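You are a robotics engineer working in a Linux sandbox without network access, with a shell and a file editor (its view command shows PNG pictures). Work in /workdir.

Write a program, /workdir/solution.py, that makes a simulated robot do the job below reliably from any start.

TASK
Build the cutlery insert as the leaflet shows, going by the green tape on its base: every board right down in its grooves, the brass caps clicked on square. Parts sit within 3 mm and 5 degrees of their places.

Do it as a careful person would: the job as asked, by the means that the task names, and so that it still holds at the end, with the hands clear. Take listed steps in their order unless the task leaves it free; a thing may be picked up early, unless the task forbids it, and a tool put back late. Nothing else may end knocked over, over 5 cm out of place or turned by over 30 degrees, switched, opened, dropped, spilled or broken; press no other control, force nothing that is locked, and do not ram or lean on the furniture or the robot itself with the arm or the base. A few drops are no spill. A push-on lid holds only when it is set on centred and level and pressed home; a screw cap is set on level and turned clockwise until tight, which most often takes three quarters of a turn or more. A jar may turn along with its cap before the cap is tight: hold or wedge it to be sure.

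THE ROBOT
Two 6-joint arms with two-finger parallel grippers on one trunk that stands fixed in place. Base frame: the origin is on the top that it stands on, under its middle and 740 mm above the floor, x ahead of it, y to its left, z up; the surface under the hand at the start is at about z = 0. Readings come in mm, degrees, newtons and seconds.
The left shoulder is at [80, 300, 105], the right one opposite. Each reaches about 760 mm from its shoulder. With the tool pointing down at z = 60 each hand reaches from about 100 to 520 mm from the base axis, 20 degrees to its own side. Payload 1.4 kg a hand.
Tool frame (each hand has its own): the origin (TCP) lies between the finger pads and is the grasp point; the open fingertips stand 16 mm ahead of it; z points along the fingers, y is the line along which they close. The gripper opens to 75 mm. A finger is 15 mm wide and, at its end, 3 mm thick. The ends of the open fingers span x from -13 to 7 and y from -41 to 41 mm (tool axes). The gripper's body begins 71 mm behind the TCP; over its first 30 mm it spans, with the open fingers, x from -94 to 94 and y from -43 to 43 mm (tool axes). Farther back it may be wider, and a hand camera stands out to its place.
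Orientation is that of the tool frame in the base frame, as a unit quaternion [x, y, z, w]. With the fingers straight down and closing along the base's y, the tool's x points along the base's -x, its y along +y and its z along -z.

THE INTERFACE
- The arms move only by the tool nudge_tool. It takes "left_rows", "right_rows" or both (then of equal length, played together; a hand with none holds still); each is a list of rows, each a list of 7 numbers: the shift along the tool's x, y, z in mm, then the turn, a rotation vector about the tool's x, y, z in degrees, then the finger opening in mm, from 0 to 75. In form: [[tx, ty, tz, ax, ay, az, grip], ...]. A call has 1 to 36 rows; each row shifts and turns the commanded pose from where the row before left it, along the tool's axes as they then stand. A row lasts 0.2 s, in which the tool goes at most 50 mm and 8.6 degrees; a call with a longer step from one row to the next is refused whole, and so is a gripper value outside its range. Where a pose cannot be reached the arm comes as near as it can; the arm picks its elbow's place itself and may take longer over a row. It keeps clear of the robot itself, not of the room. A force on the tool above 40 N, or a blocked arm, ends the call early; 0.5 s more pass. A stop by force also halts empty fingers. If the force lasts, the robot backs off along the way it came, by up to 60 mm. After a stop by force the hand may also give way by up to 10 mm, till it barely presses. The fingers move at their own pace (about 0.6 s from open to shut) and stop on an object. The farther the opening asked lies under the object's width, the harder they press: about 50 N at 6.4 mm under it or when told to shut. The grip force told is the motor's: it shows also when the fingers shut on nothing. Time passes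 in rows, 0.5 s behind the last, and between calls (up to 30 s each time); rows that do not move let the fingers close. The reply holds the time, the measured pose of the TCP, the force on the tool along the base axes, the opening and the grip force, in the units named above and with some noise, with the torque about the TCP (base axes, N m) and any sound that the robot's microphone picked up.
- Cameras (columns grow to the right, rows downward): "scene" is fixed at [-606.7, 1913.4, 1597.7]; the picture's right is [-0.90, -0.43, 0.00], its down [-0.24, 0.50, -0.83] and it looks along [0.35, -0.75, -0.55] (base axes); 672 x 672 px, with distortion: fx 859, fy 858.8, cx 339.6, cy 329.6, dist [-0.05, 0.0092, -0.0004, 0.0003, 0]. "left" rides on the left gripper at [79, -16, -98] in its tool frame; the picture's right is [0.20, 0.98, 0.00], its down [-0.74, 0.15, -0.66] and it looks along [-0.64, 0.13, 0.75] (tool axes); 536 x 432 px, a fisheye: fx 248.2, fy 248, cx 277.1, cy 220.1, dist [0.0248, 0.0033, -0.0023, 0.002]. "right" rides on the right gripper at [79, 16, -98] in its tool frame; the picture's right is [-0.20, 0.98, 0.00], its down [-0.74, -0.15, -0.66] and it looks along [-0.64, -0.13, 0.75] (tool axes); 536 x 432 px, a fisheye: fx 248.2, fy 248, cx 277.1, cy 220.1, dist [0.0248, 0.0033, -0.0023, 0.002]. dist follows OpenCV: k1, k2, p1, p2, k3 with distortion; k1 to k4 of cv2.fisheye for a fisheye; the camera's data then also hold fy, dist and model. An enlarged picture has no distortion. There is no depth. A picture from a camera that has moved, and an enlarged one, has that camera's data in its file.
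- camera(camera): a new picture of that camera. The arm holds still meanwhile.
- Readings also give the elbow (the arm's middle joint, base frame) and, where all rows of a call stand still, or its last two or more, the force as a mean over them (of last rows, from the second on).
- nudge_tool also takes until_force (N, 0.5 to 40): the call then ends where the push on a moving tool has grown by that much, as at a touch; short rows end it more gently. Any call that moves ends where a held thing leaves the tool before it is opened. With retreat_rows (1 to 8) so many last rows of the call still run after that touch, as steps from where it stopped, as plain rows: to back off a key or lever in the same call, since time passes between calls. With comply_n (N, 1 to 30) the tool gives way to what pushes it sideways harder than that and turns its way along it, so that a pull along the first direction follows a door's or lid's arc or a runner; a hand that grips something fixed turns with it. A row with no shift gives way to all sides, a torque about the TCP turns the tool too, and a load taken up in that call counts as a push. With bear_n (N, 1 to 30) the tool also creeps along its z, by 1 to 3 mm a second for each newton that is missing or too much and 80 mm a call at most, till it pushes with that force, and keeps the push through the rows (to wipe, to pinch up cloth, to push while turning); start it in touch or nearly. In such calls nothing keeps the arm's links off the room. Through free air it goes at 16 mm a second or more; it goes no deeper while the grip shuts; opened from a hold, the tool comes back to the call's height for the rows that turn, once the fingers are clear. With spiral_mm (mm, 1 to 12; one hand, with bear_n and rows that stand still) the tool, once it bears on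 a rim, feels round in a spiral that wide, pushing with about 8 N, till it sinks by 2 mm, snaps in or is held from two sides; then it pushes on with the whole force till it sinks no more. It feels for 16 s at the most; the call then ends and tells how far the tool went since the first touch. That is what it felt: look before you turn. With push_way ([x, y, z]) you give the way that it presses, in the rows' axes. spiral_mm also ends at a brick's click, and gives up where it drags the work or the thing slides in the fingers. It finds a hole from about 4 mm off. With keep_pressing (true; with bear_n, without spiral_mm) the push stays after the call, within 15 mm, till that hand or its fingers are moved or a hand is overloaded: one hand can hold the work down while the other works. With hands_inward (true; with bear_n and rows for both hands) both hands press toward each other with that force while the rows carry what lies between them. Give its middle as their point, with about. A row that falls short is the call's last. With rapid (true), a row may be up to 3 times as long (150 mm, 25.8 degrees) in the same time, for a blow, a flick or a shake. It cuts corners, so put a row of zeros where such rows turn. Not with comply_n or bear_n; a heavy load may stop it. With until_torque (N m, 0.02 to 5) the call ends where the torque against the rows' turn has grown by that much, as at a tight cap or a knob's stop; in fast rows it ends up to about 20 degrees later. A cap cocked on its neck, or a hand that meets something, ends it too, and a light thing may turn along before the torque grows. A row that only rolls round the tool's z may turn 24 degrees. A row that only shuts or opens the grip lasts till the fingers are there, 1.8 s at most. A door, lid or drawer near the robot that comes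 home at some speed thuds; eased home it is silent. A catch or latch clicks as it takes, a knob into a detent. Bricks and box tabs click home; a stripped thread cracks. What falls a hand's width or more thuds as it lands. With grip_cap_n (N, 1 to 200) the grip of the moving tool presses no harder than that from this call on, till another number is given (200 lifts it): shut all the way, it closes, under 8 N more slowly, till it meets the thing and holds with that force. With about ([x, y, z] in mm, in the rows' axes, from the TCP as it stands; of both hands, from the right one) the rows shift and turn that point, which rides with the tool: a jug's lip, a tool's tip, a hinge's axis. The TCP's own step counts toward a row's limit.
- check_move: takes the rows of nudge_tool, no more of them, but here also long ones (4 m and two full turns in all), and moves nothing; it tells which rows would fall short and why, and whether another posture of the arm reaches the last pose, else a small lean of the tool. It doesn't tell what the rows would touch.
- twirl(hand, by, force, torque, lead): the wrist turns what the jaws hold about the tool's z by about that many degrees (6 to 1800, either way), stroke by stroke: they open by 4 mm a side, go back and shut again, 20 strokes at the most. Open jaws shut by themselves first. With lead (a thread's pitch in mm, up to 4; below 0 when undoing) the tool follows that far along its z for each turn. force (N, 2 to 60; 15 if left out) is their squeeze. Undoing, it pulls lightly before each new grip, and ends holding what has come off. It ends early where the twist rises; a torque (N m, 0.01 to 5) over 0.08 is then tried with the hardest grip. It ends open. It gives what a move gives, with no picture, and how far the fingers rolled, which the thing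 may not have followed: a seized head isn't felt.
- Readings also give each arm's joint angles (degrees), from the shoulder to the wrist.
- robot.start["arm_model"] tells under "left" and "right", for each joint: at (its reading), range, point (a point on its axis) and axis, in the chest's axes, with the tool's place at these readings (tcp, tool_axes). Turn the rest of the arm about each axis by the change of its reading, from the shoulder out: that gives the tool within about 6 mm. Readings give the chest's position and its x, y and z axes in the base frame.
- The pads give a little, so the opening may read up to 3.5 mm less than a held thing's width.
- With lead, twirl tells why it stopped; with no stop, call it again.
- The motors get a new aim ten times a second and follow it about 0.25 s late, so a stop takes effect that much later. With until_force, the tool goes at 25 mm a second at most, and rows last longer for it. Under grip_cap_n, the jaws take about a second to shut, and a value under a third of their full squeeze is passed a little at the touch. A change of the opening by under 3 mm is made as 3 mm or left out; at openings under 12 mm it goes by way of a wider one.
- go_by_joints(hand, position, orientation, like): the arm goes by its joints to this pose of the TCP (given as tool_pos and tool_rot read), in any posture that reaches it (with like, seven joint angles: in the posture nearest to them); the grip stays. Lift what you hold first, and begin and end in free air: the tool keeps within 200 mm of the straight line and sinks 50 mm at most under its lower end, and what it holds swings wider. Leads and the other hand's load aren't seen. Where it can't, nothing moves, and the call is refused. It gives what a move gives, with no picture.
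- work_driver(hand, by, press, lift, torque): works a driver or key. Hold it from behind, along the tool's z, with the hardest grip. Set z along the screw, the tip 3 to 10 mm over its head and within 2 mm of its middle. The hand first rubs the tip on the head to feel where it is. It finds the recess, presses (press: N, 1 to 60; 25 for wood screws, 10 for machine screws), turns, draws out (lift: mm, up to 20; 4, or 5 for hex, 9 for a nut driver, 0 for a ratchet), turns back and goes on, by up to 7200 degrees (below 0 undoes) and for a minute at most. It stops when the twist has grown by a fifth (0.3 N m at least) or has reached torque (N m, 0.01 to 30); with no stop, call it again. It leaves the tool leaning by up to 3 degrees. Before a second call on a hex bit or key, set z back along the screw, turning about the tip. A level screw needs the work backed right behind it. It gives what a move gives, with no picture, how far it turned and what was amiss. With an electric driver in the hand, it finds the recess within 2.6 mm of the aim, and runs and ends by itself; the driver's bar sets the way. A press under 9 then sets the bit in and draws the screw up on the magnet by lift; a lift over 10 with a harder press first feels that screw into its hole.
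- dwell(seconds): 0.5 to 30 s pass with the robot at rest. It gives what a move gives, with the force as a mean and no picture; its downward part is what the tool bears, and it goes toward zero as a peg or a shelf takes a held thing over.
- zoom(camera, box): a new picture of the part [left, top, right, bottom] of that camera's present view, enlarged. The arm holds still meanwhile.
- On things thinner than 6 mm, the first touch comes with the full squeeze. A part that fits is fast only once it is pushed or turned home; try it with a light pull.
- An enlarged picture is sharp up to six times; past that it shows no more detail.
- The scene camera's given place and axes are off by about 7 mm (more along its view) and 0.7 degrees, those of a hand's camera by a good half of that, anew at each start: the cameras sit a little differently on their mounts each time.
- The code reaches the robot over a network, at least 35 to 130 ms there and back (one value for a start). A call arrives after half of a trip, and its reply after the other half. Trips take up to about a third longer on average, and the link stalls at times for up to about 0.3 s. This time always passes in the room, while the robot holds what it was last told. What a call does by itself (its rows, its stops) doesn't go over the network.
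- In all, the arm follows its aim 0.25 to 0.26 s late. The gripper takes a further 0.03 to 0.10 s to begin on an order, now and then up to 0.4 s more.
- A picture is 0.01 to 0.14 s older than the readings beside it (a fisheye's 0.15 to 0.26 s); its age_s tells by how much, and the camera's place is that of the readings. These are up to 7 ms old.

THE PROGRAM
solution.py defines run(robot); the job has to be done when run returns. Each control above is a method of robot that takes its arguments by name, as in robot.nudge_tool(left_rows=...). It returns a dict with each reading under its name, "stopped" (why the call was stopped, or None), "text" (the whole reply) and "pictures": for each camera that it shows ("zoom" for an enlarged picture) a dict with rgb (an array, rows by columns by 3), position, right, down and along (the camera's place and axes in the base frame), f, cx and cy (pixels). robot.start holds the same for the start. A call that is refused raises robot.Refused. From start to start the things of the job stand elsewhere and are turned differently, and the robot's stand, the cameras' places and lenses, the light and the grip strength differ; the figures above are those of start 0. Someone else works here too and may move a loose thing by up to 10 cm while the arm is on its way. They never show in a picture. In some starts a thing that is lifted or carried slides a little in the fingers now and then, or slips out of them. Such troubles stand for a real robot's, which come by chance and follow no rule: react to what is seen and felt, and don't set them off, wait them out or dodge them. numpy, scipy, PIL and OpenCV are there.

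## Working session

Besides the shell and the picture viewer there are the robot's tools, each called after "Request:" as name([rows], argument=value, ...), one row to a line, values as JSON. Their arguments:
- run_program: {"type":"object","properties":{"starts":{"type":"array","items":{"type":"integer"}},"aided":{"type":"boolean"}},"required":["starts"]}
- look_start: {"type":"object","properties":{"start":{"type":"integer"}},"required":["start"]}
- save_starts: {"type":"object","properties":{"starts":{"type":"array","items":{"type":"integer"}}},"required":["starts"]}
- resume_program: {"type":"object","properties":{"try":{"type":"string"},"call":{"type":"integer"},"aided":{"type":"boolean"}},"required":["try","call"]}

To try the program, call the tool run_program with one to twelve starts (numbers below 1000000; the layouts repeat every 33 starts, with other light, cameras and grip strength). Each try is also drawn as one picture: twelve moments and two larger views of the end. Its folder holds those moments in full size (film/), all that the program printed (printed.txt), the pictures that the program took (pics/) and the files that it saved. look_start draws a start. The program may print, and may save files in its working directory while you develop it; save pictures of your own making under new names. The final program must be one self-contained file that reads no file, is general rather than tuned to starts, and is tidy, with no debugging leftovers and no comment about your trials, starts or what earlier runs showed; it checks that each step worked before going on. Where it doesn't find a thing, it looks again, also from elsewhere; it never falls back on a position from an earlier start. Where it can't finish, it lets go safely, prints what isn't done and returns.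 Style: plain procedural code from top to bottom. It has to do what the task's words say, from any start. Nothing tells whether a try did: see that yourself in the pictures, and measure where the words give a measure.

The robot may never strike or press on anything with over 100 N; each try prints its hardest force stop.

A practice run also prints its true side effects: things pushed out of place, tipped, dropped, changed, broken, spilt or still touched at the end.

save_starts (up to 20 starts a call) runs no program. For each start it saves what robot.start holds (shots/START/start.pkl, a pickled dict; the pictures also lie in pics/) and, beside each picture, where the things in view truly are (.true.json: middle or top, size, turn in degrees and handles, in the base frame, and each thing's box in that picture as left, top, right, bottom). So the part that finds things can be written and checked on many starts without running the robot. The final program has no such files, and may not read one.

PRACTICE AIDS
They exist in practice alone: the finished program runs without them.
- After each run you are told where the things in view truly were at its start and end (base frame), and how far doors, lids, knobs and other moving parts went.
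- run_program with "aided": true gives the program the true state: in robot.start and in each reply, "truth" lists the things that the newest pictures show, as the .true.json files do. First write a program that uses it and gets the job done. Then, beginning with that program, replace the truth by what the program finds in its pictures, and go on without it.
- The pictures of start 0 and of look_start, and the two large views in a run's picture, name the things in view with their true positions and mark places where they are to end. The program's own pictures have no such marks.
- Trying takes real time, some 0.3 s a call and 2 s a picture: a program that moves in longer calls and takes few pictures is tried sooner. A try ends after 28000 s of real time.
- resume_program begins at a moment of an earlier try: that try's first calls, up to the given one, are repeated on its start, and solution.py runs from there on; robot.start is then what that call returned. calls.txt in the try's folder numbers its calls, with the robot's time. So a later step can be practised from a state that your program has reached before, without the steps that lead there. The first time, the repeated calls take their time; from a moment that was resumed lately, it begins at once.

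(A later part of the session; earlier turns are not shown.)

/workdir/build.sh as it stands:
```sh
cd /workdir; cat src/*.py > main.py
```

```bash
cd /workdir && cat src/55_find.py
```

```text
# ---------------------------------------------------------------- finding things

CELL = 2.0
GRID = np.stack(np.meshgrid(np.arange(-150, 850, CELL), np.arange(-1000, 1000, CELL)), axis=-1)
TAPE_PLACE = (-85, 141, FLOOR)
HUES = {OAK: (0.15, 0.48), WALNUT: (0.48, 1.0), BEECH: (0.1, 0.55), BRASS: (-0.2, 0.27)}
FELT_PROBES = np.array([(x * (122 + out), y * (182 + out), FLOOR, -np.sign(out)) for out in (-20, -7, 7, 20)
                        for x, y in itertools.product(np.linspace(-1, 1, 9), repeat=2) if max(abs(x), abs(y)) == 1])


def tints(view):
    """Log brightness, redness and blueness of a picture. The grey gripper tells the camera's colour cast."""
    logs = np.log(cv2.GaussianBlur(view.rgb.astype(np.float32), (0, 0), 1) + 5)
    if view.hand not in W.tint:
        grey = logs[ndimage.binary_erosion(view.gripper, iterations=8)]
        W.tint[view.hand] = np.median(grey - grey[:, 1:2], axis=0)
    red, green, blue = np.moveaxis(logs - W.tint[view.hand], 2, 0)
    return green, red - green, blue - green


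def felt_match(view, poses):
    """How well the outline of the felt lies on the picture, for each of these poses of the base."""
    _, red, blue = tints(view)
    felt = (blue > 0.02) & (np.abs(red + 0.06) < 0.1)
    pixels = project(view, np.array([apply(T, FELT_PROBES[:, :3]) for T in poses]))
    cells = np.clip(pixels, 0, len(felt) - 1).astype(int)
    return (np.where(felt[cells[..., 1], cells[..., 0]], 1, -1) * FELT_PROBES[:, 3] * in_view(view, pixels)).mean(1)


def base_by_tape(view):
    """The best match and pose of a base whose tape is a green patch of this picture."""
    _, red, blue = tints(view)
    labels, _ = ndimage.label((red < -0.45) & (blue < -0.3) & view.free)
    sizes = np.bincount(labels.ravel())[1:]
    poses = []
    for patch in np.argsort(-sizes)[:4]:
        ray = rays(view, np.argwhere(labels == patch + 1).mean(0)[None, ::-1])[0]
        if sizes[patch] > 25 and ray[2] < -0.2:
            tape = view.pose[:3, 3] + ray * (FLOOR - view.pose[2, 3]) / ray[2]
            poses += [upright(*tape, yaw) @ inv(shift(*TAPE_PLACE)) for yaw in range(0, 360, 3)]
    matches = felt_match(view, poses) if poses else [0]
    return max(matches), poses[np.argmax(matches)] if poses else None


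def from_above(view, layer, z):
    """A layer of a picture laid out on the grid at height z, NaN where it is not seen."""
    lens = np.array([[view.f, 0, view.centre[0]], [0, view.f, view.centre[1]], [0, 0, 1]])
    H = lens @ (inv(view.pose) @ shift(*GRID[0, 0], z))[:3, [0, 1, 3]] * [CELL, CELL, 1]
    laid = cv2.warpPerspective(np.where(view.free, layer, np.nan).astype(np.float32), H, GRID.shape[1::-1],
                               flags=cv2.WARP_INVERSE_MAP | cv2.INTER_NEAREST, borderValue=np.nan)
    depth = H[2, 0] * np.arange(GRID.shape[1]) + H[2, 1] * np.arange(GRID.shape[0])[:, None] + H[2, 2]
    laid[(depth < 40) | (depth > 650)] = np.nan
    return laid


def sight(camera, points):
    """From 0 to 1 for each point: how well a camera at this pose sees it in its wide window, clear of the fingers."""
    local = apply(inv(camera), points)
    x, y = (local[:, :2] / np.maximum(local[:, 2:], 1)).T
    return ((np.abs(x) < 0.95) & (y > -1.15) & (y < -0.1)) * np.minimum(1, (300 / norm(local, axis=1)) ** 2)


def find_base(views):
    """Finds the base by its tape, and calibrates with all the pictures that show it."""
    match, T = max((base_by_tape(view) for view in views), key=lambda each: each[0])
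    if match < 0.4:
        return False
    W.state[:3] = *T[:2, 3], heading(T)
    outline = apply(T, FELT_PROBES[:, :3])
    for view in sorted(views, key=lambda view: -sight(view.pose, outline).mean()):
        if sight(view.pose, outline).mean() > 0.1 and see_base(refresh([view])) is not None:
            W.base_known = True
    return W.base_known


def carve(views):
    """Maps of the bench: where it lies bare, and where the nearest pictures agree on wood or brass, high and low."""
    bare, tall, low = np.full((3, *GRID.shape[:2]), np.nan, np.float32)
    layers = []
    for view in views:
        light, red, blue = tints(view)
        mat = (np.abs(red + 0.15) < 0.09) & (np.abs(blue + 0.09) < 0.09) & (light > 3.4)
        warm = ndimage.maximum_filter(((red > 0.02) & (red - blue > 0.15) | (red > -0.1) & (blue < -0.3)) & (light > 3.1), 5)
        veil = np.zeros(warm.shape)
        for _, T in W.leaflet:
            cv2.fillConvexPoly(veil, outline_in(view, apply(T, CUBE * (70, 235, 175) + (50, 0, 154))), np.nan)
        veil[ndimage.maximum_filter(mat, 5) | warm & (light < 4.6)] = 0
        distance = np.hypot(norm(GRID - view.pose[:2, 3], axis=2), view.pose[2, 3]).astype(np.float32)
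        layers.append((ndimage.minimum_filter(mat, 7), warm + veil, distance + from_above(view, veil, 15)))
    limit = 1.25 * np.fmin.reduce([distance for _, _, distance in layers]) + 20
    for view, (mat, warm, distance) in zip(views, layers):
        near = distance < limit
        np.fmax(bare, from_above(view, mat, 0), out=bare, where=near)
        np.fmin(tall, np.fmin(from_above(view, warm, 44), from_above(view, warm, 30)), out=tall, where=near)
        np.fmin(low, from_above(view, warm, 9), out=low, where=near)
    taken = ~ndimage.minimum_filter(bare > 0, 7)
    return SimpleNamespace(bare=bare > 0, tall=(tall > 0) & taken, low=(low > 0) & taken)


def footprint(kind, T, margin):
    """The grid cells under a thing, or within the margin of it."""
    cells = np.zeros(GRID.shape[:2], np.uint8)
    hull = cv2.convexHull(((apply(T, corners(kind))[:, :2] - GRID[0, 0]) / CELL).round().astype(np.int32))
    cv2.fillConvexPoly(cells, hull, 1)
    return cv2.polylines(cells, [hull], True, 1, max(int(2 * margin / CELL), 1)) > 0


def under(points, layer):
    """The cells of a map that lie under these points."""
    columns, rows = np.clip((points[:, :2] - GRID[0, 0]) / CELL, 0, np.subtract(GRID.shape[1::-1], 1)).astype(int).T
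    return layer[rows, columns]


def blocks(layer, length, width, yaws):
    """For each grid cell: how well a free-standing block of this outline explains the layer, and at which yaw."""
    reach = int((np.hypot(length, width) / 2 + 22) / CELL)
    y, x = np.mgrid[-reach:reach + 1, -reach:reach + 1] * CELL
    best, angle = np.zeros((2, *layer.shape), np.float32)
    for yaw in yaws:
        along, across = np.abs(np.tensordot(turn(z=-yaw)[:2, :2], [x, y], 1)) - np.reshape([length, width], (2, 1, 1)) / 2
        inside = (along < -2) & (across < 0)
        beside = (along < 0) & (across > 9) & (across < 17)
        beyond = (along > 9) & (along < 19) & (across < 0)
        kernel = inside / inside.sum() - 0.5 * beside / beside.sum() - 0.5 * beyond / beyond.sum()
        score = cv2.filter2D(layer.astype(np.float32), -1, kernel.astype(np.float32))
        angle[score > best] = yaw
        best = np.maximum(best, score)
    return cv2.GaussianBlur(best, (0, 0), 1), angle


def best_block(score, angle, z):
    cell = np.unravel_index(score.argmax(), score.shape)
    return upright(*GRID[cell], z, angle[cell])


def best_views(views, kind, T):
    points = part_balls(kind, T)[:, :3]
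    return sorted(views, key=lambda view: -sight(view.pose, points).mean())[:3]


def find_bench(views):
    """Finds the bench's top, the leaflet that stands on it and the room that is left."""
    W.leaflet = []
    W.bare = carve(views).bare
    labels, _ = ndimage.label(ndimage.binary_opening(W.bare, iterations=4))
    top = np.argwhere((labels > 0) & (np.bincount(labels.ravel()) > 6000)[labels])[:, ::-1]
    W.bench = cv2.fillConvexPoly(np.zeros(W.bare.shape, np.uint8), cv2.convexHull(top.astype(np.int32)), 1) > 0
    W.bare &= W.bench
    covered = W.bench & ~W.bare & ~footprint("base", base_pose(), 25)
    score, angle = blocks(covered, LEAFLET_WIDTH, LEAFLET_DEPTH, range(0, 180, 4))
    lean, fits = turn(y=LEAFLET_LEAN), []
    for _ in range(4):
        T = best_block(score, angle, 0) @ turn(z=90)
        score[norm(GRID - T[:2, 3], axis=2) < 100] = 0
        T = T @ turn(z=180 * (T[:2, 0] @ T[:2, 3] < 0)) @ shift(-LEAFLET_DEPTH / 2)
        fits.append(fit(best_views(views, "leaflet", T @ lean), [("leaflet", T @ lean)], [("base", base_pose())], T,
                        (15, 10, 1, 0.5, 2, 4), (22, 14, 9, 6, 4)))
    found = max(fits, key=lambda found: found.share * found.count)
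    LOG("leaflet", found, found.pose[:3, 3], heading(found.pose), [round(f.share, 2) for f in fits])
    W.leaflet = [("leaflet", found.pose @ lean)]
    half = LEAFLET_WIDTH / 2 + 4
    W.fixtures = [solid(found.pose @ lean, (-4, -half, 0, 60, half, 312)),
                  solid(found.pose, (60, -half, 0, LEAFLET_DEPTH + 10, half, 100)),
                  solid(shift(GRID[W.bench][:, 0].max()), (0, -2000, 0, 500, 2000, 1500))]
    return found.share > 0.3


def hue(views, kind, T):
    """How much of the warmth of a part's top is red: little for brass, most for walnut."""
    points = apply(T, np.outer(np.linspace(-0.35, 0.35, 15), (SIZE[kind][0], 0, 0)) - (0, 0, 3))
    samples = []
    for view in views:
        pixels = project(view, points)
        columns, rows = pixels[in_view(view, pixels)].astype(int).T
        samples += np.array(tints(view))[1:, rows, columns].T.tolist()
    red, blue = np.median(samples, axis=0) if samples else (0, 0)
    return red / max(red - blue, 0.05)


def confirm(part, views):
    """Fits a part that the maps suggest, in each way that it might be turned. Tells whether it is there."""
    T = pose_of(part)
    views = best_views(views, part.kind, T)
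    spread = (6, 6, 1, 0.5, 0.5, 8) if part.kind == "cap" else (5, 5, 2, 0.5, 0.5, 2)
    trials = [[see_part(part, [view], spread, T @ turn(z=yaw)) for view in views] for yaw in UNLIKE[part.kind]]
    fits = max(trials, key=lambda fits: sum(found.quality for found in fits))
    found = max(fits, key=lambda found: found.quality * min(found.count, 80))
    redness = hue(views, part.kind, found.pose)
    LOG("confirm", part.kind, T[:2, 3], heading(T), found.pose[:3, 3], heading(found.pose), "hue", redness, [[round(f.quality, 2) for f in t] for t in trials])
    part.pose = inv(base_pose()) @ upright(*found.pose[:3, 3], heading(found.pose))
    low, high = HUES[MATERIAL[part.kind]]
    return found.quality > 0.28 and low < redness < high


def missing(kind):
    return sum(len(slots) for each, slots in STEPS if each == kind) - sum(part.kind == kind for part in W.parts)


def find_parts(views):
    """Adds the missing parts that these pictures show."""
    maps = carve(views)
    room = ndimage.minimum_filter(W.bench, 7) & ~footprint(*W.leaflet[0], 0)
    for kind, T in scenery(W.parts):
        room &= ~footprint(kind, T, 10)
    for kind in (kind for kind in SIZE if missing(kind) > 0):
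        length, width, height = SIZE[kind]
        if kind == "cap":
            layer = maps.low & room & ~footprint("base", base_pose(), 0)
            score, angle = blocks(layer, length - 4, width - 4, (0, 30, 60))
        else:
            score, angle = blocks(maps.tall & room, length, width, np.arange(0, 180, 600 / length))
        for _ in range(missing(kind) + 6):
            if not missing(kind) or score.max() < 0.55:
                break
            T = best_block(score, angle, height + 2 * (kind != "cap"))
            LOG("candidate", kind, score.max())
            score[footprint(kind, T, 20)] = 0
            part = SimpleNamespace(kind=kind, pose=inv(base_pose()) @ T, slot=None, parked=False, tries=0)
            if confirm(part, views):
                W.parts.append(part)
                room &= ~footprint(kind, pose_of(part), 10)


# ---------------------------------------------------------------- looking around

SWEEP = [np.array([swing, 0, 75, 84, 90, roll]) for roll, swings in ((90, range(-90, 80, 32)), (-90, range(54, -110, -32)))
         for swing in swings]
VIEWPOINTS = [np.array([swing, *posture, tilt, roll]) for swing in range(-120, 100, 12) for roll in (-90, -45, 0, 45, 90)
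              for posture in ((-25, 105, 84), (0, 75, 84), (0, 95, 84), (15, 75, 84), (25, 55, 80), (30, 60, 62))
              for tilt in (75, 90, 105)]


def look_from(hand, q):
    use(hand)
    travel(hand, tool_at(hand, q), 75)
    return shoot(hand, WIDE)


def survey(points, count, hands=SIDE):
    """Pictures of these points from several free places that differ well."""
    balls = gripper_balls(75)
    options = []
    for hand in hands:
        solids = obstacles(hand, arms=False)
        for q in VIEWPOINTS:
            T = tool_at(hand, q)
            seen = sight(T @ W.camera[hand], points)
            if seen.mean() > 0.02 and gap(placed(balls, T), solids) > 40:
                options.append((hand, q, seen))
    wanted, fresh, chosen = np.ones(len(points)), W.chance.uniform(0.8, 1, len(options)), []
    for _ in range(count if options else 0):
        hand, q, seen = options[np.argmax(fresh * [wanted @ seen for _, _, seen in options])]
        wanted *= 1 - 0.5 * seen
        fresh *= [min(1, norm((q - other) / (40, 25, 25, 25, 40, 120))) if h == hand else 1 for h, other, _ in options]
        chosen.append((hand, q))
    return [look_from(hand, q) for hand, q in sorted(chosen, key=lambda each: (each[0], each[1][0]))]


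def patch(middle, radius):
    """Points on the bench around a place."""
    points = GRID[::15, ::15][W.bench[::15, ::15] & (norm(GRID[::15, ::15] - middle[:2], axis=2) < radius)]
    return np.c_[points, np.full(len(points), 20)]


def refresh(views):
    for view in views:
        view.pose = true_camera(view.hand, view.joints, view.given)
    return views


def explore():
    """Finds the base, the bench and the parts, and calibrates both hands."""
    for hand in SIDE:
        travel(hand, rest_pose(hand))
        anchor(hand, rest_pose(hand))
    views = [look_from(hand, q) for hand in SIDE for q in SWEEP]
    if not find_base(views):
        views = [look_from(hand, q + (16, -12, 15, 0, 0, 0)) for hand in SIDE for q in SWEEP]
        if not find_base(views):
            raise Trouble("the base is not to be seen")
    find_bench(refresh(views))
    for hand in SIDE:
        for _ in range(2):
            for view in survey(apply(base_pose(), FELT_PROBES[:, :3]), 3, [hand]):
                see_base(refresh([view]))
                views.append(view)
        calibrate_fingers(hand)
    find_bench(refresh(views))
    DUMP(views)
    find_parts(views)


def search(kinds):
    """Looks for missing parts: first where one was last seen, then wherever the bench is not known to be bare."""
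    everywhere = patch((0, 0), 2000)
    places = [(everywhere[~under(everywhere, W.bare)], 10), (everywhere, 14), (everywhere, 20)]
    if W.lost_at is not None:
        places = [(patch(W.lost_at, 170), 4), (patch(W.lost_at, 350), 7)] + places[1:]
    for points, count in places:
        if any(missing(kind) for kind in kinds):
            LOG("search", kinds, W.lost_at, count)
            views = survey(points, count)
            DUMP(views, "search%d.pkl" % W.reading["t"])
            find_parts(views)
    W.lost_at = None
```

```bash
cd /workdir && cat src/60_handle.py
```

```text
# ---------------------------------------------------------------- seeing parts from close by

def surroundings(part):
    return [("base", base_pose())] + W.leaflet + scenery(other for other in W.parts if other is not part)


def fit_part(part, views, T, doubt, off):
    """Fits a part that is about this far off T; a board first across and then along itself."""
    others = surroundings(part)
    found = fit(views, [(part.kind, T)], others, T, doubt, reaches_for(off))
    along = found.share
    if part.kind != "cap":
        T, along = slide(views, part.kind, found.pose, others, 2 + 3 * off)
        found = fit(views, [(part.kind, T)], others, T, doubt, (2, 1.5, 1))
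    found.along, found.quality = along, found.share * (0.3 + 0.7 * along) * min(1, found.count / 15)
    return found


def see_part(part, views, spread, T):
    """Fits a part that stands near T, on the bench or in the base."""
    doubt = np.diag(np.square(spread, dtype=float)) + carried_doubt(ARM_NOISE, views[0].pose, T)
    found = fit_part(part, views, T, doubt, np.sqrt(doubt[1, 1]))
    LOG("part", part.kind, found, found.along, untwist(inv(T) @ found.pose), views=views, scene=[(part.kind, found.pose)], others=surroundings(part))
    return found


def part_window(hand, part):
    """The window on that stretch of a part which lies between the fingers and the camera."""
    T = pose_of(part)
    low, high = BOUNDS[part.kind].reshape(2, 3)
    ends = np.clip(apply(inv(T) @ tool(hand), [(-25, 0, 20), (105, 0, 0)])[:, 0], low[0], high[0])
    return window_on(hand, apply(T, list(itertools.product(ends, (low[1], high[1]), (0, low[2])))), 14)


def locate(hand, part, spread, variants):
    """Finds a standing part near its known pose, or one of these variants of it. Gives how far it was off."""
    T = pose_of(part)
    views = [shoot(hand, WIDE), shoot(hand, part_window(hand, part))]
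    fits = [see_part(part, views, spread, T @ variant) for variant in variants]
    found = fits[np.argmax([found.quality + 0.05 * (found is fits[0]) for found in fits])]
    if found.quality < 0.35:
        raise Trouble(lose(part, "a %s is not where it was" % part.kind))
    for other in W.parts:
        if other.kind == part.kind and norm((pose_of(other) - found.pose)[:2, 3]) < 15 and other is not part:
            raise Trouble(lose(part, "a %s was counted twice" % part.kind))
    pose = min((found.pose @ turn(z=yaw) for yaw in ALIKE[part.kind]), key=lambda pose: norm(untwist(inv(T) @ pose)[3:]))
    part.pose = inv(base_pose()) @ pose
    return untwist(inv(T) @ pose)


def slips(hand, view):
    """The likeliest poses of the held part, if it has slid or turned between the pads."""
    part, pads = W.held[hand], tool(hand) @ shift(z=8)
    T = pose_of(part)
    edges = visible_edges(view, [(part.kind, T)], surroundings(part))
    if len(edges.points) < 4:
        return []
    trials = np.array(list(itertools.product(np.arange(-12, 12.1, 1.2), np.arange(-6, 16, 1.5), np.arange(-18, 18.1, 1.5))))
    x, z, angle = trials.T[:, :, None]
    local, angle = apply(inv(pads), edges.points), np.radians(angle)
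    moved = np.stack([local[:, 0] * np.cos(angle) + local[:, 2] * np.sin(angle) + x, local[:, 1] + 0 * x,
                      local[:, 2] * np.cos(angle) - local[:, 0] * np.sin(angle) + z], axis=-1)
    across = np.abs(edges.steps @ T[:3, 0]) < 0.1
    score = edge_evidence(view, edges, project(view, apply(pads, moved)), 3) @ (edges.weights * (1 + across))
    poses = []
    for _ in range(3):
        x, z, angle = best = trials[score.argmax()]
        poses.append(pads @ shift(x, 0, z) @ turn(y=angle) @ inv(pads) @ T)
        score[norm((trials - best) / (3, 5, 6), axis=1) < 1] = -np.inf
    return poses


def see_held(hand, views):
    """Measures how the part sits in the fingers; the first view is the one made for that."""
    part = W.held[hand]
    T = pose_of(part)
    doubt = carried_doubt((1.5, 0.6, 1.5, 0.5, 1.5, 0.5), tool(hand), T)
    fits = [fit_part(part, views, start, doubt, 1) for start in [T] + slips(hand, views[0])]
    found = fits[np.argmax([found.quality + 0.04 * (found is fits[0]) for found in fits])]
    LOG("held", part.kind, found, found.along, untwist(inv(T) @ found.pose), [round(f.quality, 2) for f in fits], views=views, scene=[(part.kind, found.pose)], others=surroundings(part))
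    if found.quality > 0.25:
        part.pose = inv(tool(hand)) @ found.pose
    return found.quality


# ---------------------------------------------------------------- picking up and putting down

OPENING = {kind: size[1] + 20 for kind, size in SIZE.items()}
OPEN_GRIPPER = {kind: gripper_balls(opening) for kind, opening in OPENING.items()}
STIFFNESS = np.array([80, 80, 80, 9, 9, 9])     # of the joints, in N m per radian
GROOVE_DEPTH, PEG_HEIGHT = 50, 8


def lose(part, why):
    """Strikes a part from those that are known, so that it is searched for."""
    W.lost_at = pose_of(part)[:3, 3]
    W.parts = [other for other in W.parts if other is not part]
    W.held = {hand: None if held is part else held for hand, held in W.held.items()}
    return why


def check_grip(hand):
    part = W.held[hand]
    if abs(W.reading[hand + "_opening"] - SIZE[part.kind][1] + 0.7) > 3.2:
        raise Trouble(lose(part, "a %s is not in the fingers" % part.kind))


def pressing(hand, T, force):
    """The commanded pose at which the hand, held up at T, pushes straight down with this force."""
    q = joints_for(hand, T)
    levers = np.array([tool_at(hand, q + step)[2, 3] - tool_at(hand, q)[2, 3] for step in np.eye(6)]) / np.radians(1000)
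    return command(hand, q - np.degrees(force * levers / STIFFNESS))


def rise(hand, by, opening=None):
    move(hand, straight(hand, shift(z=by) @ tool(hand), 10), opening)


def pick(hand, part, grip, lean):
    kind = part.kind
    reach = leaning(grip, lean)
    travel(hand, shift(z=70) @ pose_of(part) @ reach, OPENING[kind], exact=True)
    change = locate(hand, part, (7, 7, 2, 1, 1, 8 if kind == "cap" else 3), VARIANTS[kind])
    if norm(change[:3]) > 25 or norm(change[3:]) > 12:
        raise Trouble("a %s stands otherwise than was planned for" % kind)
    for _ in range(2):
        settle(hand, shift(z=32) @ pose_of(part) @ reach, 0.6)
        if norm(locate(hand, part, (2, 2, 1, 0.5, 0.5, 1), [np.eye(4)])[:2]) < 4:
            break
    part.tries += 1
    T = pose_of(part) @ reach
    move(hand, straight(hand, shift(z=12) @ T, 6))
    note_lag(hand)
    move(hand, straight(hand, T, 4))
    status(hand, "down", T)
    away = untwist(inv(pose_of(part)) @ tool(hand) @ inv(reach))
    if away[2] > (4 if kind == "cap" else 9):
        raise Trouble("the fingers did not get down beside a %s" % kind)
    closing = grip[:3, 1]
    away[:3] -= closing * (away[:3] @ closing)
    away[3:] = closing * (away[3:] @ closing)
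    move(hand, [], 0)
    status(hand, "shut", T)
    part.pose, part.parked, W.held[hand] = inv(twist(away) @ grip), False, part
    check_grip(hand)
    move(hand, straight(hand, shift(z=SIZE[kind][2] + 25) @ T, 10))
    check_grip(hand)
    see_held(hand, [shoot(hand, part_window(hand, part))])


def feet(part, seat):
    """How far the lower corners of a part are from those of its seat, along the seat's axes."""
    points = corners(part.kind)[::2]
    return apply(inv(seat) @ pose_of(part), points) - points


def line_up(hand, place, height):
    """Brings the held part to this height over its place, as the camera sees both. Gives the pose of that place."""
    part = W.held[hand]
    for count in range(5):
        views = [shoot(hand, window) for window in (part_window(hand, part), *SIDES)]
        see_held(hand, views)
        base = see_base(views)
        seat = (base_pose() if base is None else base) @ place
        off = np.abs(feet(part, shift(z=height) @ seat)).max(0)
        LOG("off", off, untwist(inv(seat) @ pose_of(part)))
        if max(off[:2]) < 0.8 + 0.2 * count and off[2] < 4:
            break
        if leeway(hand, seat @ inv(part.pose)) < -3:
            raise Trouble("a %s has turned too far in the fingers" % part.kind)
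        settle(hand, shift(z=height) @ seat @ inv(part.pose), 0.6)
        check_grip(hand)
    return seat


def sunk_to(hand, seat):
    """The height of the held part's highest corner over its seat."""
    check_grip(hand)
    see_held(hand, [shoot(hand, part_window(hand, W.held[hand]))])
    LOG("sunk", feet(W.held[hand], seat)[:, 2])
    return feet(W.held[hand], seat)[:, 2].max()


def feel_in(hand, seat, entry, sway):
    """Lowers the held part to the mouth of its grooves, sways it there and lowers it on. Tells whether it went in."""
    part = W.held[hand]
    yaw = np.degrees(2 * sway / max(SIZE[part.kind][0], 150))
    mouth = entry - (4 if part.kind == "cap" else 7)
    steps = [(0, 0, entry + 2, 0), (0, 0, entry - 2, 0), (0, 0, mouth, 0)]
    steps += [(x * sway, y * sway, mouth, a * yaw) for x, y, a in
              ((0, 1, 0), (0, -1, 0), (1, 0, 1), (-1, 0, -1), (-0.7, 0.7, 0.7), (0.7, -0.7, -0.7), (0, 0.3, 0))]
    steps += [(0, 0, mouth - 4, 0), (0, 0, mouth - 7, 0)]
    move(hand, [aim_for(hand, seat @ upright(*step) @ inv(part.pose)) for step in steps])
    status(hand, "felt", seat @ shift(z=mouth - 7) @ inv(part.pose))
    return sunk_to(hand, seat) < mouth + 0.5


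def push_home(hand, seat):
    """Takes a board down its grooves, with more force if it sticks. Tells whether it is right down."""
    part = W.held[hand]
    T = seat @ inv(part.pose)
    for force in (4, 10, 18):
        move(hand, straight(hand, T, 5)[:-1] + [pressing(hand, T, force)] if force == 4 else [pressing(hand, T, force)])
        status(hand, "home", T)
        height = sunk_to(hand, seat)
        if height < 3 or height > 35:
            break
    move(hand, [aim_for(hand, tool(hand))])
    return height < 5


def click(hand, seat):
    """Presses a cap ever harder until it is heard to snap on."""
    T = seat @ inv(W.held[hand].pose)
    W.heard = ""
    for force in range(8, 48, 4):
        move(hand, [pressing(hand, T, force - 2), pressing(hand, T, force)])
        status(hand, "press %d" % force, T)
        if "snap" in W.heard or norm(W.reading[hand + "_contact_force"]) > 32 or norm((tool(hand) - T)[:3, 3]) > 12:
            break
    move(hand, straight(hand, T, 10))
    return "snap" in W.heard


def let_go(hand, T):
    """Opens the fingers on a part that stands at T and rises clear of it."""
    part = W.held[hand]
    move(hand, [], OPENING[part.kind])
    part.pose, W.held[hand] = inv(base_pose()) @ T, None
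    rise(hand, 60)


def insert(hand, place):
    """Puts the held part into the grooves or onto the peg at this place of the base, and checks that it sits."""
    part = W.held[hand]
    entry = PEG_HEIGHT if part.kind == "cap" else GROOVE_DEPTH
    travel(hand, shift(z=max(entry, 30) + 22) @ base_pose() @ place @ inv(part.pose), exact=True)
    check_grip(hand)
    for sway in (1.5, 2.5, 3.5, 4.5):
        seat = line_up(hand, place, entry + 7)
        if feel_in(hand, seat, entry, sway) and (click if part.kind == "cap" else push_home)(hand, seat):
            break
        LOG("RETRY")
        move(hand, straight(hand, shift(z=entry + 16 - feet(part, seat)[:, 2].min()) @ tool(hand), 8))
    else:
        raise Trouble("a %s does not go into its place" % part.kind)
    let_go(hand, seat)
    views = [shoot(hand, window) for window in (part_window(hand, part), *SIDES)]
    base = see_base(views)
    seat = (base_pose() if base is None else base) @ place
    found = see_part(part, views, (1, 1, 2, 0.5, 1, 0.5), seat)
    part.pose = inv(base_pose()) @ found.pose
    off = np.abs(feet(part, seat)).max(0)
    LOG("check", off, found.quality)
    if found.quality < 0.3:
        raise Trouble(lose(part, "a %s is not to be seen in its place" % part.kind))
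    if max(off) > 3.5 and part.kind != "cap":
        raise Trouble("a %s is not right down" % part.kind)
    part.pose = place


def stand(hand, place):
    """Leaves the held part standing at this place, on the felt or the bench."""
    part = W.held[hand]
    travel(hand, shift(z=70) @ base_pose() @ place @ inv(part.pose), exact=True)
    check_grip(hand)
    seat = line_up(hand, place, 14)
    T = seat @ inv(part.pose)
    move(hand, straight(hand, shift(z=-1) @ T, 4))
    for force in (1.5, 3):
        move(hand, [pressing(hand, shift(z=-2) @ T, force)])
    status(hand, "stand", T)
    move(hand, [aim_for(hand, shift(z=-1) @ tool(hand))])
    let_go(hand, seat)
```

```bash
cd /workdir && cat src/70_plan.py src/90_run.py dev.py; ls runs | tail -8; nproc; free -g
```

```text
# ---------------------------------------------------------------- choosing hands, grips and resting places

def slat_slot(row, column):
    return upright(row * ROW, (1.5 - column) * COLUMN, FLOOR + 46, 90)


# The leaflet's steps, in the base's frame. Slat columns are counted from the tape, and row -1 is the tape's row.
STEPS = [("long wall", [upright(side * POST_X, 0, POST_TOP, side * 90) for side in (1, -1)]),
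         ("short wall", [upright(0, side * POST_Y, POST_TOP, 90 + side * 90) for side in (1, -1)]),
         ("divider", [upright(0, k * COLUMN, FLOOR + 46, 0) for k in (0, 1, -1)]),
         ("slat", [slat_slot(1, 0), slat_slot(1, 1), slat_slot(1, 2), slat_slot(-1, 2)]),
         ("slat", [slat_slot(row, 3) for row in (1, 0, -1)]),
         ("cap", [upright(x, y, POST_TOP + 12, 0) for x in (POST_X, -POST_X) for y in (POST_Y, -POST_Y)])]
SPARE_SLOTS = [slat_slot(0, 0), slat_slot(-1, 0), slat_slot(0, 1), slat_slot(-1, 1), slat_slot(0, 2)]
GRIP_PLACES = {"long wall": {-28: 0, 22: 4}, "short wall": {14: 0, -30: 3, 36: 3}, "divider": {14: 0, -30: 3, 36: 3, -88: 25},
               "slat": {0: 0, -20: 6}, "cap": {0: 0}}      # how far beyond a part's middle to grip it, and the cost of that
EXTRA_MOVE = 100


def grip_choices(kind):
    """Costs and poses (the tool in the part's frame) of the grips on a part."""
    yaws, pitches = ((0, 90, 180, 270), range(0, 50, 5)) if kind == "cap" else ((0, 180), range(-10, 35, 4))
    return [(cost + abs(pitch - 6) / 3 + (pitch < 0) * 3 + max(pitch - 25, 0),
             upright(0, 0, pitch / 13 - 8 if kind == "cap" else -22, yaw) @ shift(along) @ turn(y=180 - pitch) @ shift(z=-16))
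            for yaw in yaws for pitch in pitches for along, cost in GRIP_PLACES[kind].items()]


GRIPS = {kind: grip_choices(kind) for kind in SIZE}


def leaning(grip, lean):
    """The grip leant sideways about the fingertips; the part will follow as the fingers shut."""
    return shift(*apply(grip, (0, 0, 8))) @ turn(*lean * np.array([grip[1, 1], -grip[0, 1], 0])) @ shift(*-apply(grip, (0, 0, 8))) @ grip


def strain(hand, kind, T, rise, solids):
    """The cost of having the tool at T and lifting it from there; infinite where that cannot be done."""
    angle = leeway(hand, T)
    angle = min(angle, leeway(hand, shift(z=rise) @ T)) if angle > 0 else angle
    room = gap(placed(OPEN_GRIPPER[kind], T), solids) if angle > 0.5 else 0
    return np.inf if room < 1.5 else 20 / (angle + 0.5) + 20 / room


def grip_costs(kind, T, solids, rise, leans=(0,)):
    """For each hand and grip: the least cost at a part in pose T, and the lean that goes with it."""
    costs = np.array([[[strain(hand, kind, T @ leaning(grip, lean), rise, solids[hand]) + abs(lean) * 2 for lean in leans]
                       for _, grip in GRIPS[kind]] for hand in SIDE])
    return costs.min(2), np.take(leans, costs.argmin(2))


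def resting_places(part):
    """Poses, in the base's frame, where a part may be left for the other hand or another grip."""
    kind = part.kind
    if kind == "slat":
        taken = [other.pose[:3, 3] for other in W.parts if other is not part]
        return [T @ turn(z=yaw) for T in SPARE_SLOTS for yaw in ALIKE[kind]
                if norm(np.subtract(taken, T[:3, 3]), axis=1).min() > 20]
    solids = obstacles("left", but=[part], arms=False)
    places = []
    spots = [(x, y, FLOOR) for x in (-70, 0, 70) for y in (-130, -40, 0, 40, 130) if kind != "cap"]
    spots += [(*apply(inv(base_pose()), (x, y, 0))[:2], 0) for x in range(130, 520, 40) for y in range(-480, 481, 60)]
    for (x, y, floor), yaw in itertools.product(spots, range(0, 360, 30)):
        T = upright(x, y, floor + SIZE[kind][2], yaw)
        outline = part_balls(kind, T)[1::2]
        if floor:
            flat = (np.abs(outline[:, :2]) < (POST_X + 6, POST_Y + 6)).all()
        else:
            flat = under(apply(base_pose(), outline[:, :3]), W.bare).all()
        if flat and gap(placed(outline, shift(z=24 - T[2, 3]) @ base_pose()), solids) > 14:
            places.append(T)
    return places


def choose_move(kind, slots, allowed):
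    """The next move towards filling one of the allowed slots: part, hand, grip, lean and where to put it."""
    parts = [part for part in W.parts if part.kind == kind and not part.slot]
    if len(parts) < len(slots):
        raise Trouble("a %s is missing" % kind)
    own = np.array([cost for cost, _ in GRIPS[kind]])
    rise = SIZE[kind][2] + 12
    sources = []
    for part in parts:
        solids = {hand: obstacles(hand, but=[part], arms=False) for hand in SIDE}
        sources.append(grip_costs(kind, pose_of(part), solids, rise - 10))
        if sources[-1][0].min() > 25:
            sources[-1] = grip_costs(kind, pose_of(part), solids, 20, (0, 8, -8, 16, -16, 24, -24, 32, -32))
    solids = {hand: obstacles(hand, but=[part for part in parts if part.parked], arms=False) for hand in SIDE}
    targets = [[slot @ turn(z=yaw) for yaw in ALIKE[kind]] for slot in slots]
    ends = np.array([[grip_costs(kind, base_pose() @ T, solids, rise)[0] + own for T in alike] for alike in targets])
    direct = np.array([[(source + end).min() for end in ends] for source, _ in sources])
    tries = np.array([part.tries for part in parts])[:, None]
    table = np.minimum(direct, EXTRA_MOVE + np.array([min(source.min(), 1e3) for source, _ in sources])[:, None]) + 30 * tries
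    pairs = [(table[i, j] - 200 * parts[i].parked, i, j) for i, j in zip(*linear_sum_assignment(table)) if j < allowed]
    _, i, j = min(pairs)
    part, (source, leans) = parts[i], sources[i]
    places, costs = targets[j], ends[j]
    if direct[i, j] > EXTRA_MOVE:
        rests = resting_places(part)
        solids = {hand: obstacles(hand, but=[part], arms=False) for hand in SIDE}
        at_rest = np.array([grip_costs(kind, base_pose() @ T, solids, rise)[0] for T in rests]).reshape(-1, *source.shape)
        onward = ends[j].min(0)
        for _ in range(2):
            via = at_rest + own + EXTRA_MOVE + (at_rest + onward).min(axis=(1, 2), keepdims=True)
            onward = np.minimum(onward, via.min(0, initial=np.inf))
        places, costs = places + rests, np.concatenate([costs, via])
    k, h, g = np.unravel_index(np.argmin(source + costs), costs.shape)
    if not np.isfinite(source[h, g] + costs[k, h, g]):
        raise Trouble("neither hand can bring a %s to its place" % kind)
    LOG("plan", kind, pose_of(part)[:3, 3], list(SIDE)[h], "grip", untwist(GRIPS[kind][g][1] @ shift(z=16))[:3], np.degrees(np.arcsin(GRIPS[kind][g][1][2, 0])), "lean", leans[h, g], "to", places[k][:3, 3], heading(places[k]), "cost", source[h, g], costs[k, h, g])
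    return SimpleNamespace(part=part, hand=list(SIDE)[h], grip=GRIPS[kind][g][1], lean=leans[h, g], place=places[k],
                           slot=j if k < len(targets[j]) else None)


# ---------------------------------------------------------------- the job

def open_slots(kind, first):
    """The empty slots of this kind, from the given step on."""
    filled = [part.slot for part in W.parts]
    return [(step, k) for step in range(first, len(STEPS)) for k in range(len(STEPS[step][1]))
            if STEPS[step][0] == kind and (step, k) not in filled]


def advance(step):
    """Moves one part towards a slot of this step."""
    kind = STEPS[step][0]
    search([kind])
    slots = open_slots(kind, step)
    plan = choose_move(kind, [STEPS[s][1][k] for s, k in slots], sum(s == step for s, _ in slots))
    use(plan.hand)
    pick(plan.hand, plan.part, plan.grip, plan.lean)
    if plan.slot is None and kind != "slat":
        stand(plan.hand, plan.place)
    else:
        insert(plan.hand, plan.place)
    plan.part.slot, plan.part.parked = (None, True) if plan.slot is None else (slots[plan.slot], False)


def recover():
    """After a mishap: brings both hands into free air, and puts down what they still hold."""
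    for hand in SIDE:
        part = W.held[hand]
        if part and W.reading[hand + "_opening"] < SIZE[part.kind][1] - 3.9:
            lose(part, None)
        if not W.held[hand] and W.opening[hand] < 20:
            move(hand, [], 26)
        if tool(hand)[2, 3] < 125:
            rise(hand, 130 - tool(hand)[2, 3])
        anchor(hand, tool(hand))
        if W.held[hand]:
            solids = obstacles(hand, arms=False)
            place = min(resting_places(part), key=lambda T: strain(hand, part.kind, base_pose() @ T @ inv(part.pose), 50, solids))
            (insert if part.kind == "slat" else stand)(hand, place)


def build():
    troubles = 0
    for step, (kind, _) in enumerate(STEPS):
        while any(s == step for s, _ in open_slots(kind, step)):
            CHECKPOINT()
            try:
                advance(step)
            except Trouble as trouble:
                print(trouble)
                LOG("TROUBLE", trouble)
                troubles += 1
                if troubles > 8:
                    raise
                recover()
"""development helpers: logging and overlays"""
import numpy as np, cv2, pickle, os, time
import main as M
np.set_printoptions(precision=2,suppress=True,linewidth=220)
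N=[0];T0=time.time();SAVE=[True]
def overlay(view,scene,others=()):
    im=np.ascontiguousarray(view.rgb[...,::-1]).copy()
    if scene:
        e=M.visible_edges(view,list(scene),list(others))
        for p in e.pixels: cv2.circle(im,(int(p[0]*8),int(p[1]*8)),5,(0,0,255),-1,cv2.LINE_AA,3)
    return im
def fmt(a):
    if isinstance(a,M.SimpleNamespace) and hasattr(a,'share'): return 'share %.2f n %.0f sd %s'%(a.share,a.count,np.sqrt(np.abs(np.diag(a.cov))))
    if isinstance(a,float): return '%.2f'%a
    return str(a).replace('np.float64','').replace('np.float32','')
def LOG(*a,views=None,scene=None,others=(),mark=None):
    tag=''
    if views and SAVE[0]:
        N[0]+=1;os.makedirs('ov',exist_ok=True);tag='[%03d]'%N[0]
        im=np.hstack([overlay(v,scene,others) for v in views])
        if mark is not None: cv2.circle(im,(int(mark[0]),int(mark[1])),5,(0,0,255),-1)
        cv2.imwrite('ov/%03d.jpg'%N[0],im,[cv2.IMWRITE_JPEG_QUALITY,88])
    with open('log.txt','a') as f: print('%.0f'%M.W.reading.get('t',0),tag,*[fmt(x) for x in a],file=f)
M.LOG=LOG
CALLS=[0];TRUTH={}
class Counted:
    def __init__(s,r): s.r=r;s.start=r.start;s.Refused=r.Refused
    def __getattr__(s,n):
        f=getattr(s.r,n)
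        def g(**k):
            CALLS[0]+=1;r=f(**k)
            for t in r.get('truth') or []: TRUTH[(t['name'],tuple(t['centre']))]=t
            return r
        return g
def CHECKPOINT():
    os.makedirs('ck',exist_ok=True)
    d={k:v for k,v in vars(M.W).items() if k not in('robot',)}
    d['reading']={k:v for k,v in d['reading'].items() if k not in('pictures',)}
    pickle.dump(d,open('ck/%04d.pkl'%CALLS[0],'wb'));LOG('checkpoint',CALLS[0],'real %.0f'%(time.time()-T0))
def restore(robot,path):
    vars(M.W).update(pickle.load(open(path,'rb')));M.W.robot=Counted(robot);CALLS[0]=int(os.path.basename(path)[:4])
M.CHECKPOINT=CHECKPOINT

def DUMP(views,name='survey.pkl'):
    pickle.dump((views,list(TRUTH.values()),{k:v for k,v in vars(M.W).items() if k not in('robot','reading')}),open(name,'wb'))
M.DUMP=DUMP

def status(hand, text, T):
    W=M.W
    LOG(text, M.untwist(M.inv(T) @ M.tool(hand)), "F", np.array(W.reading[hand + "_contact_force"]), W.reading[hand + "_opening"], W.reading["text"].partition("heard:")[2])
M.status=status
015_start10
015_start17
015_start19
015_start7
016_start10
016_start17
016_start19
016_start7
2
               total        used        free      shared  buff/cache   available
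Mem:               3           0           3           0           0           3
Swap:              0           0           0
```

```bash
cd /workdir && sh build.sh && python -c "import main"
```

```text
(no output)
```

Request:
run_program(starts=[2,7], aided=true)

```text
start 2: the program crashed; ended at 1207 s after 556 calls; force stops 1, the hardest at 52 N; side effects: none; picture: runs/017_start2/film.png
truly, at the start (base frame, mm): long oak wall middle [365.0, 312.0, 29.0], turned 0.0 degrees; short oak wall middle [320.0, 398.0, 29.0], turned 0.0 degrees; long oak wall middle [365.0, 355.0, 29.0], turned 0.0 degrees; short oak wall middle [320.0, 441.0, 29.0], turned 0.0 degrees; walnut divider middle [320.0, 484.0, 27.0], turned 0.0 degrees; walnut divider middle [320.0, -212.0, 27.0], turned 0.0 degrees; walnut divider middle [320.0, -255.0, 27.0], turned 0.0 degrees; beech slat middle [210.0, -345.0, 27.0], turned -90.0 degrees; beech slat middle [254.0, -345.0, 27.0], turned -90.0 degrees; beech slat middle [298.0, -345.0, 27.0], turned -90.0 degrees; beech slat middle [342.0, -345.0, 27.0], turned -90.0 degrees; beech slat middle [386.0, -345.0, 27.0], turned -90.0 degrees; beech slat middle [430.0, -345.0, 27.0], turned -90.0 degrees; beech slat middle [474.0, -345.0, 27.0], turned -90.0 degrees; brass corner cap middle [618.0, 404.0, 6.0], turned -142.0 degrees; brass corner cap middle [431.0, 535.0, 6.0], turned -57.0 degrees
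truly, at the end (base frame, mm): long oak wall middle [213.0, 48.0, 33.0], turned -90.0 degrees; short oak wall middle [342.0, -139.0, 33.0], turned 0.0 degrees; long oak wall middle [469.0, 49.0, 33.0], turned 90.0 degrees; short oak wall middle [320.0, 441.0, 29.0], turned 0.0 degrees; walnut divider middle [320.0, 484.0, 27.0], turned 0.0 degrees; walnut divider middle [320.0, -212.0, 27.0], turned 0.0 degrees; walnut divider middle [320.0, -255.0, 27.0], turned 0.0 degrees; beech slat middle [210.0, -345.0, 27.0], turned -90.0 degrees; beech slat middle [254.0, -345.0, 27.0], turned -90.0 degrees; beech slat middle [298.0, -345.0, 27.0], turned -90.0 degrees; beech slat middle [342.0, -345.0, 27.0], turned -90.0 degrees; beech slat middle [386.0, -345.0, 27.0], turned -90.0 degrees; beech slat middle [430.0, -345.0, 27.0], turned -90.0 degrees; beech slat middle [474.0, -345.0, 27.0], turned -90.0 degrees; brass corner cap middle [618.0, 404.0, 6.0], turned -142.0 degrees; brass corner cap middle [431.0, 535.0, 6.0], turned -57.0 degrees
a long wall does not go into its place
a short wall is not right down
a short wall is not where it was
a short wall is not where it was
the left hand was stopped: stopped in row 8 (left hand): the force on the tool passed its limit at 52 N (the readings are from after the stop); the commanded pose is now the measured one
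a short wall is not where it was
a short wall is not where it was
a short wall is not where it was
a short wall is not where it was
Traceback (most recent call last):
  File "solution.py", line 12, in run
    build()
    ~~~~~^^
  File "/workdir/main.py", line 1554, in build
    advance(step)
    ~~~~~~~^^^^^^
  File "/workdir/main.py", line 1523, in advance
    pick(plan.hand, plan.part, plan.grip, plan.lean)
    ~~~~^^^^^^^^^^^^^^^^^^^^^^^^^^^^^^^^^^^^^^^^^^^^
  File "/workdir/main.py", line 1240, in pick
    change = locate(hand, part, (7, 7, 2, 1, 1, 8 if kind == "cap" else 3), VARIANTS[kind])
  File "/workdir/main.py", line 1159, in locate
    raise Trouble(lose(part, "a %s is not where it was" % part.kind))
main.Trouble: a short wall is not where it was

start 7: the program crashed; ended at 907 s after 399 calls; force stops 0; side effects: none; picture: runs/017_start7/film.png
truly, at the start (base frame, mm): long oak wall middle [365.0, 162.0, 29.0], turned 0.0 degrees; short oak wall middle [320.0, 248.0, 29.0], turned 0.0 degrees; long oak wall middle [365.0, 205.0, 29.0], turned 0.0 degrees; short oak wall middle [320.0, 291.0, 29.0], turned 0.0 degrees; walnut divider middle [263.0, 332.0, 26.0], turned -3.0 degrees; walnut divider middle [320.0, -362.0, 27.0], turned 0.0 degrees; walnut divider middle [320.0, -405.0, 27.0], turned 0.0 degrees; beech slat middle [210.0, -495.0, 27.0], turned -90.0 degrees; beech slat middle [254.0, -495.0, 27.0], turned -90.0 degrees; beech slat middle [298.0, -495.0, 27.0], turned -90.0 degrees; beech slat middle [342.0, -495.0, 27.0], turned -90.0 degrees; beech slat middle [386.0, -495.0, 27.0], turned -90.0 degrees; beech slat middle [430.0, -495.0, 27.0], turned -90.0 degrees; beech slat middle [474.0, -495.0,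 27.0], turned -90.0 degrees; brass corner cap middle [629.0, 190.0, 6.0], turned -28.0 degrees; brass corner cap middle [502.0, 290.0, 6.0], turned -8.0 degrees
truly, at the end (base frame, mm): long oak wall middle [468.0, -100.0, 33.0], turned 90.0 degrees; short oak wall middle [340.0, -288.0, 33.0], turned 0.0 degrees; long oak wall middle [212.0, -101.0, 33.0], turned -90.0 degrees; short oak wall middle [320.0, 291.0, 29.0], turned 0.0 degrees; walnut divider middle [263.0, 332.0, 26.0], turned -3.0 degrees; walnut divider middle [320.0, -362.0, 27.0], turned 0.0 degrees; walnut divider middle [320.0, -405.0, 27.0], turned 0.0 degrees; beech slat middle [210.0, -495.0, 27.0], turned -90.0 degrees; beech slat middle [254.0, -495.0, 27.0], turned -90.0 degrees; beech slat middle [298.0, -495.0, 27.0], turned -90.0 degrees; beech slat middle [342.0, -495.0, 27.0], turned -90.0 degrees; beech slat middle [386.0, -495.0, 27.0], turned -90.0 degrees; beech slat middle [430.0, -495.0, 27.0], turned -90.0 degrees; beech slat middle [474.0, -495.0, 27.0], turned -90.0 degrees; brass corner cap middle [629.0, 190.0, 6.0], turned -28.0 degrees; brass corner cap middle [502.0, 290.0, 6.0], turned -8.0 degrees
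a short wall is not to be seen in its place
a short wall is not where it was
a short wall is not where it was
a short wall is not where it was
a short wall is not where it was
a short wall is not where it was
a short wall is not where it was
a short wall is not where it was
a short wall is not where it was
Traceback (most recent call last):
  File "solution.py", line 12, in run
    build()
    ~~~~~^^
  File "/workdir/main.py", line 1554, in build
    advance(step)
    ~~~~~~~^^^^^^
  File "/workdir/main.py", line 1523, in advance
    pick(plan.hand, plan.part, plan.grip, plan.lean)
    ~~~~^^^^^^^^^^^^^^^^^^^^^^^^^^^^^^^^^^^^^^^^^^^^
  File "/workdir/main.py", line 1240, in pick
    change = locate(hand, part, (7, 7, 2, 1, 1, 8 if kind == "cap" else 3), VARIANTS[kind])
  File "/workdir/main.py", line 1159, in locate
    raise Trouble(lose(part, "a %s is not where it was" % part.kind))
main.Trouble: a short wall is not where it was
```

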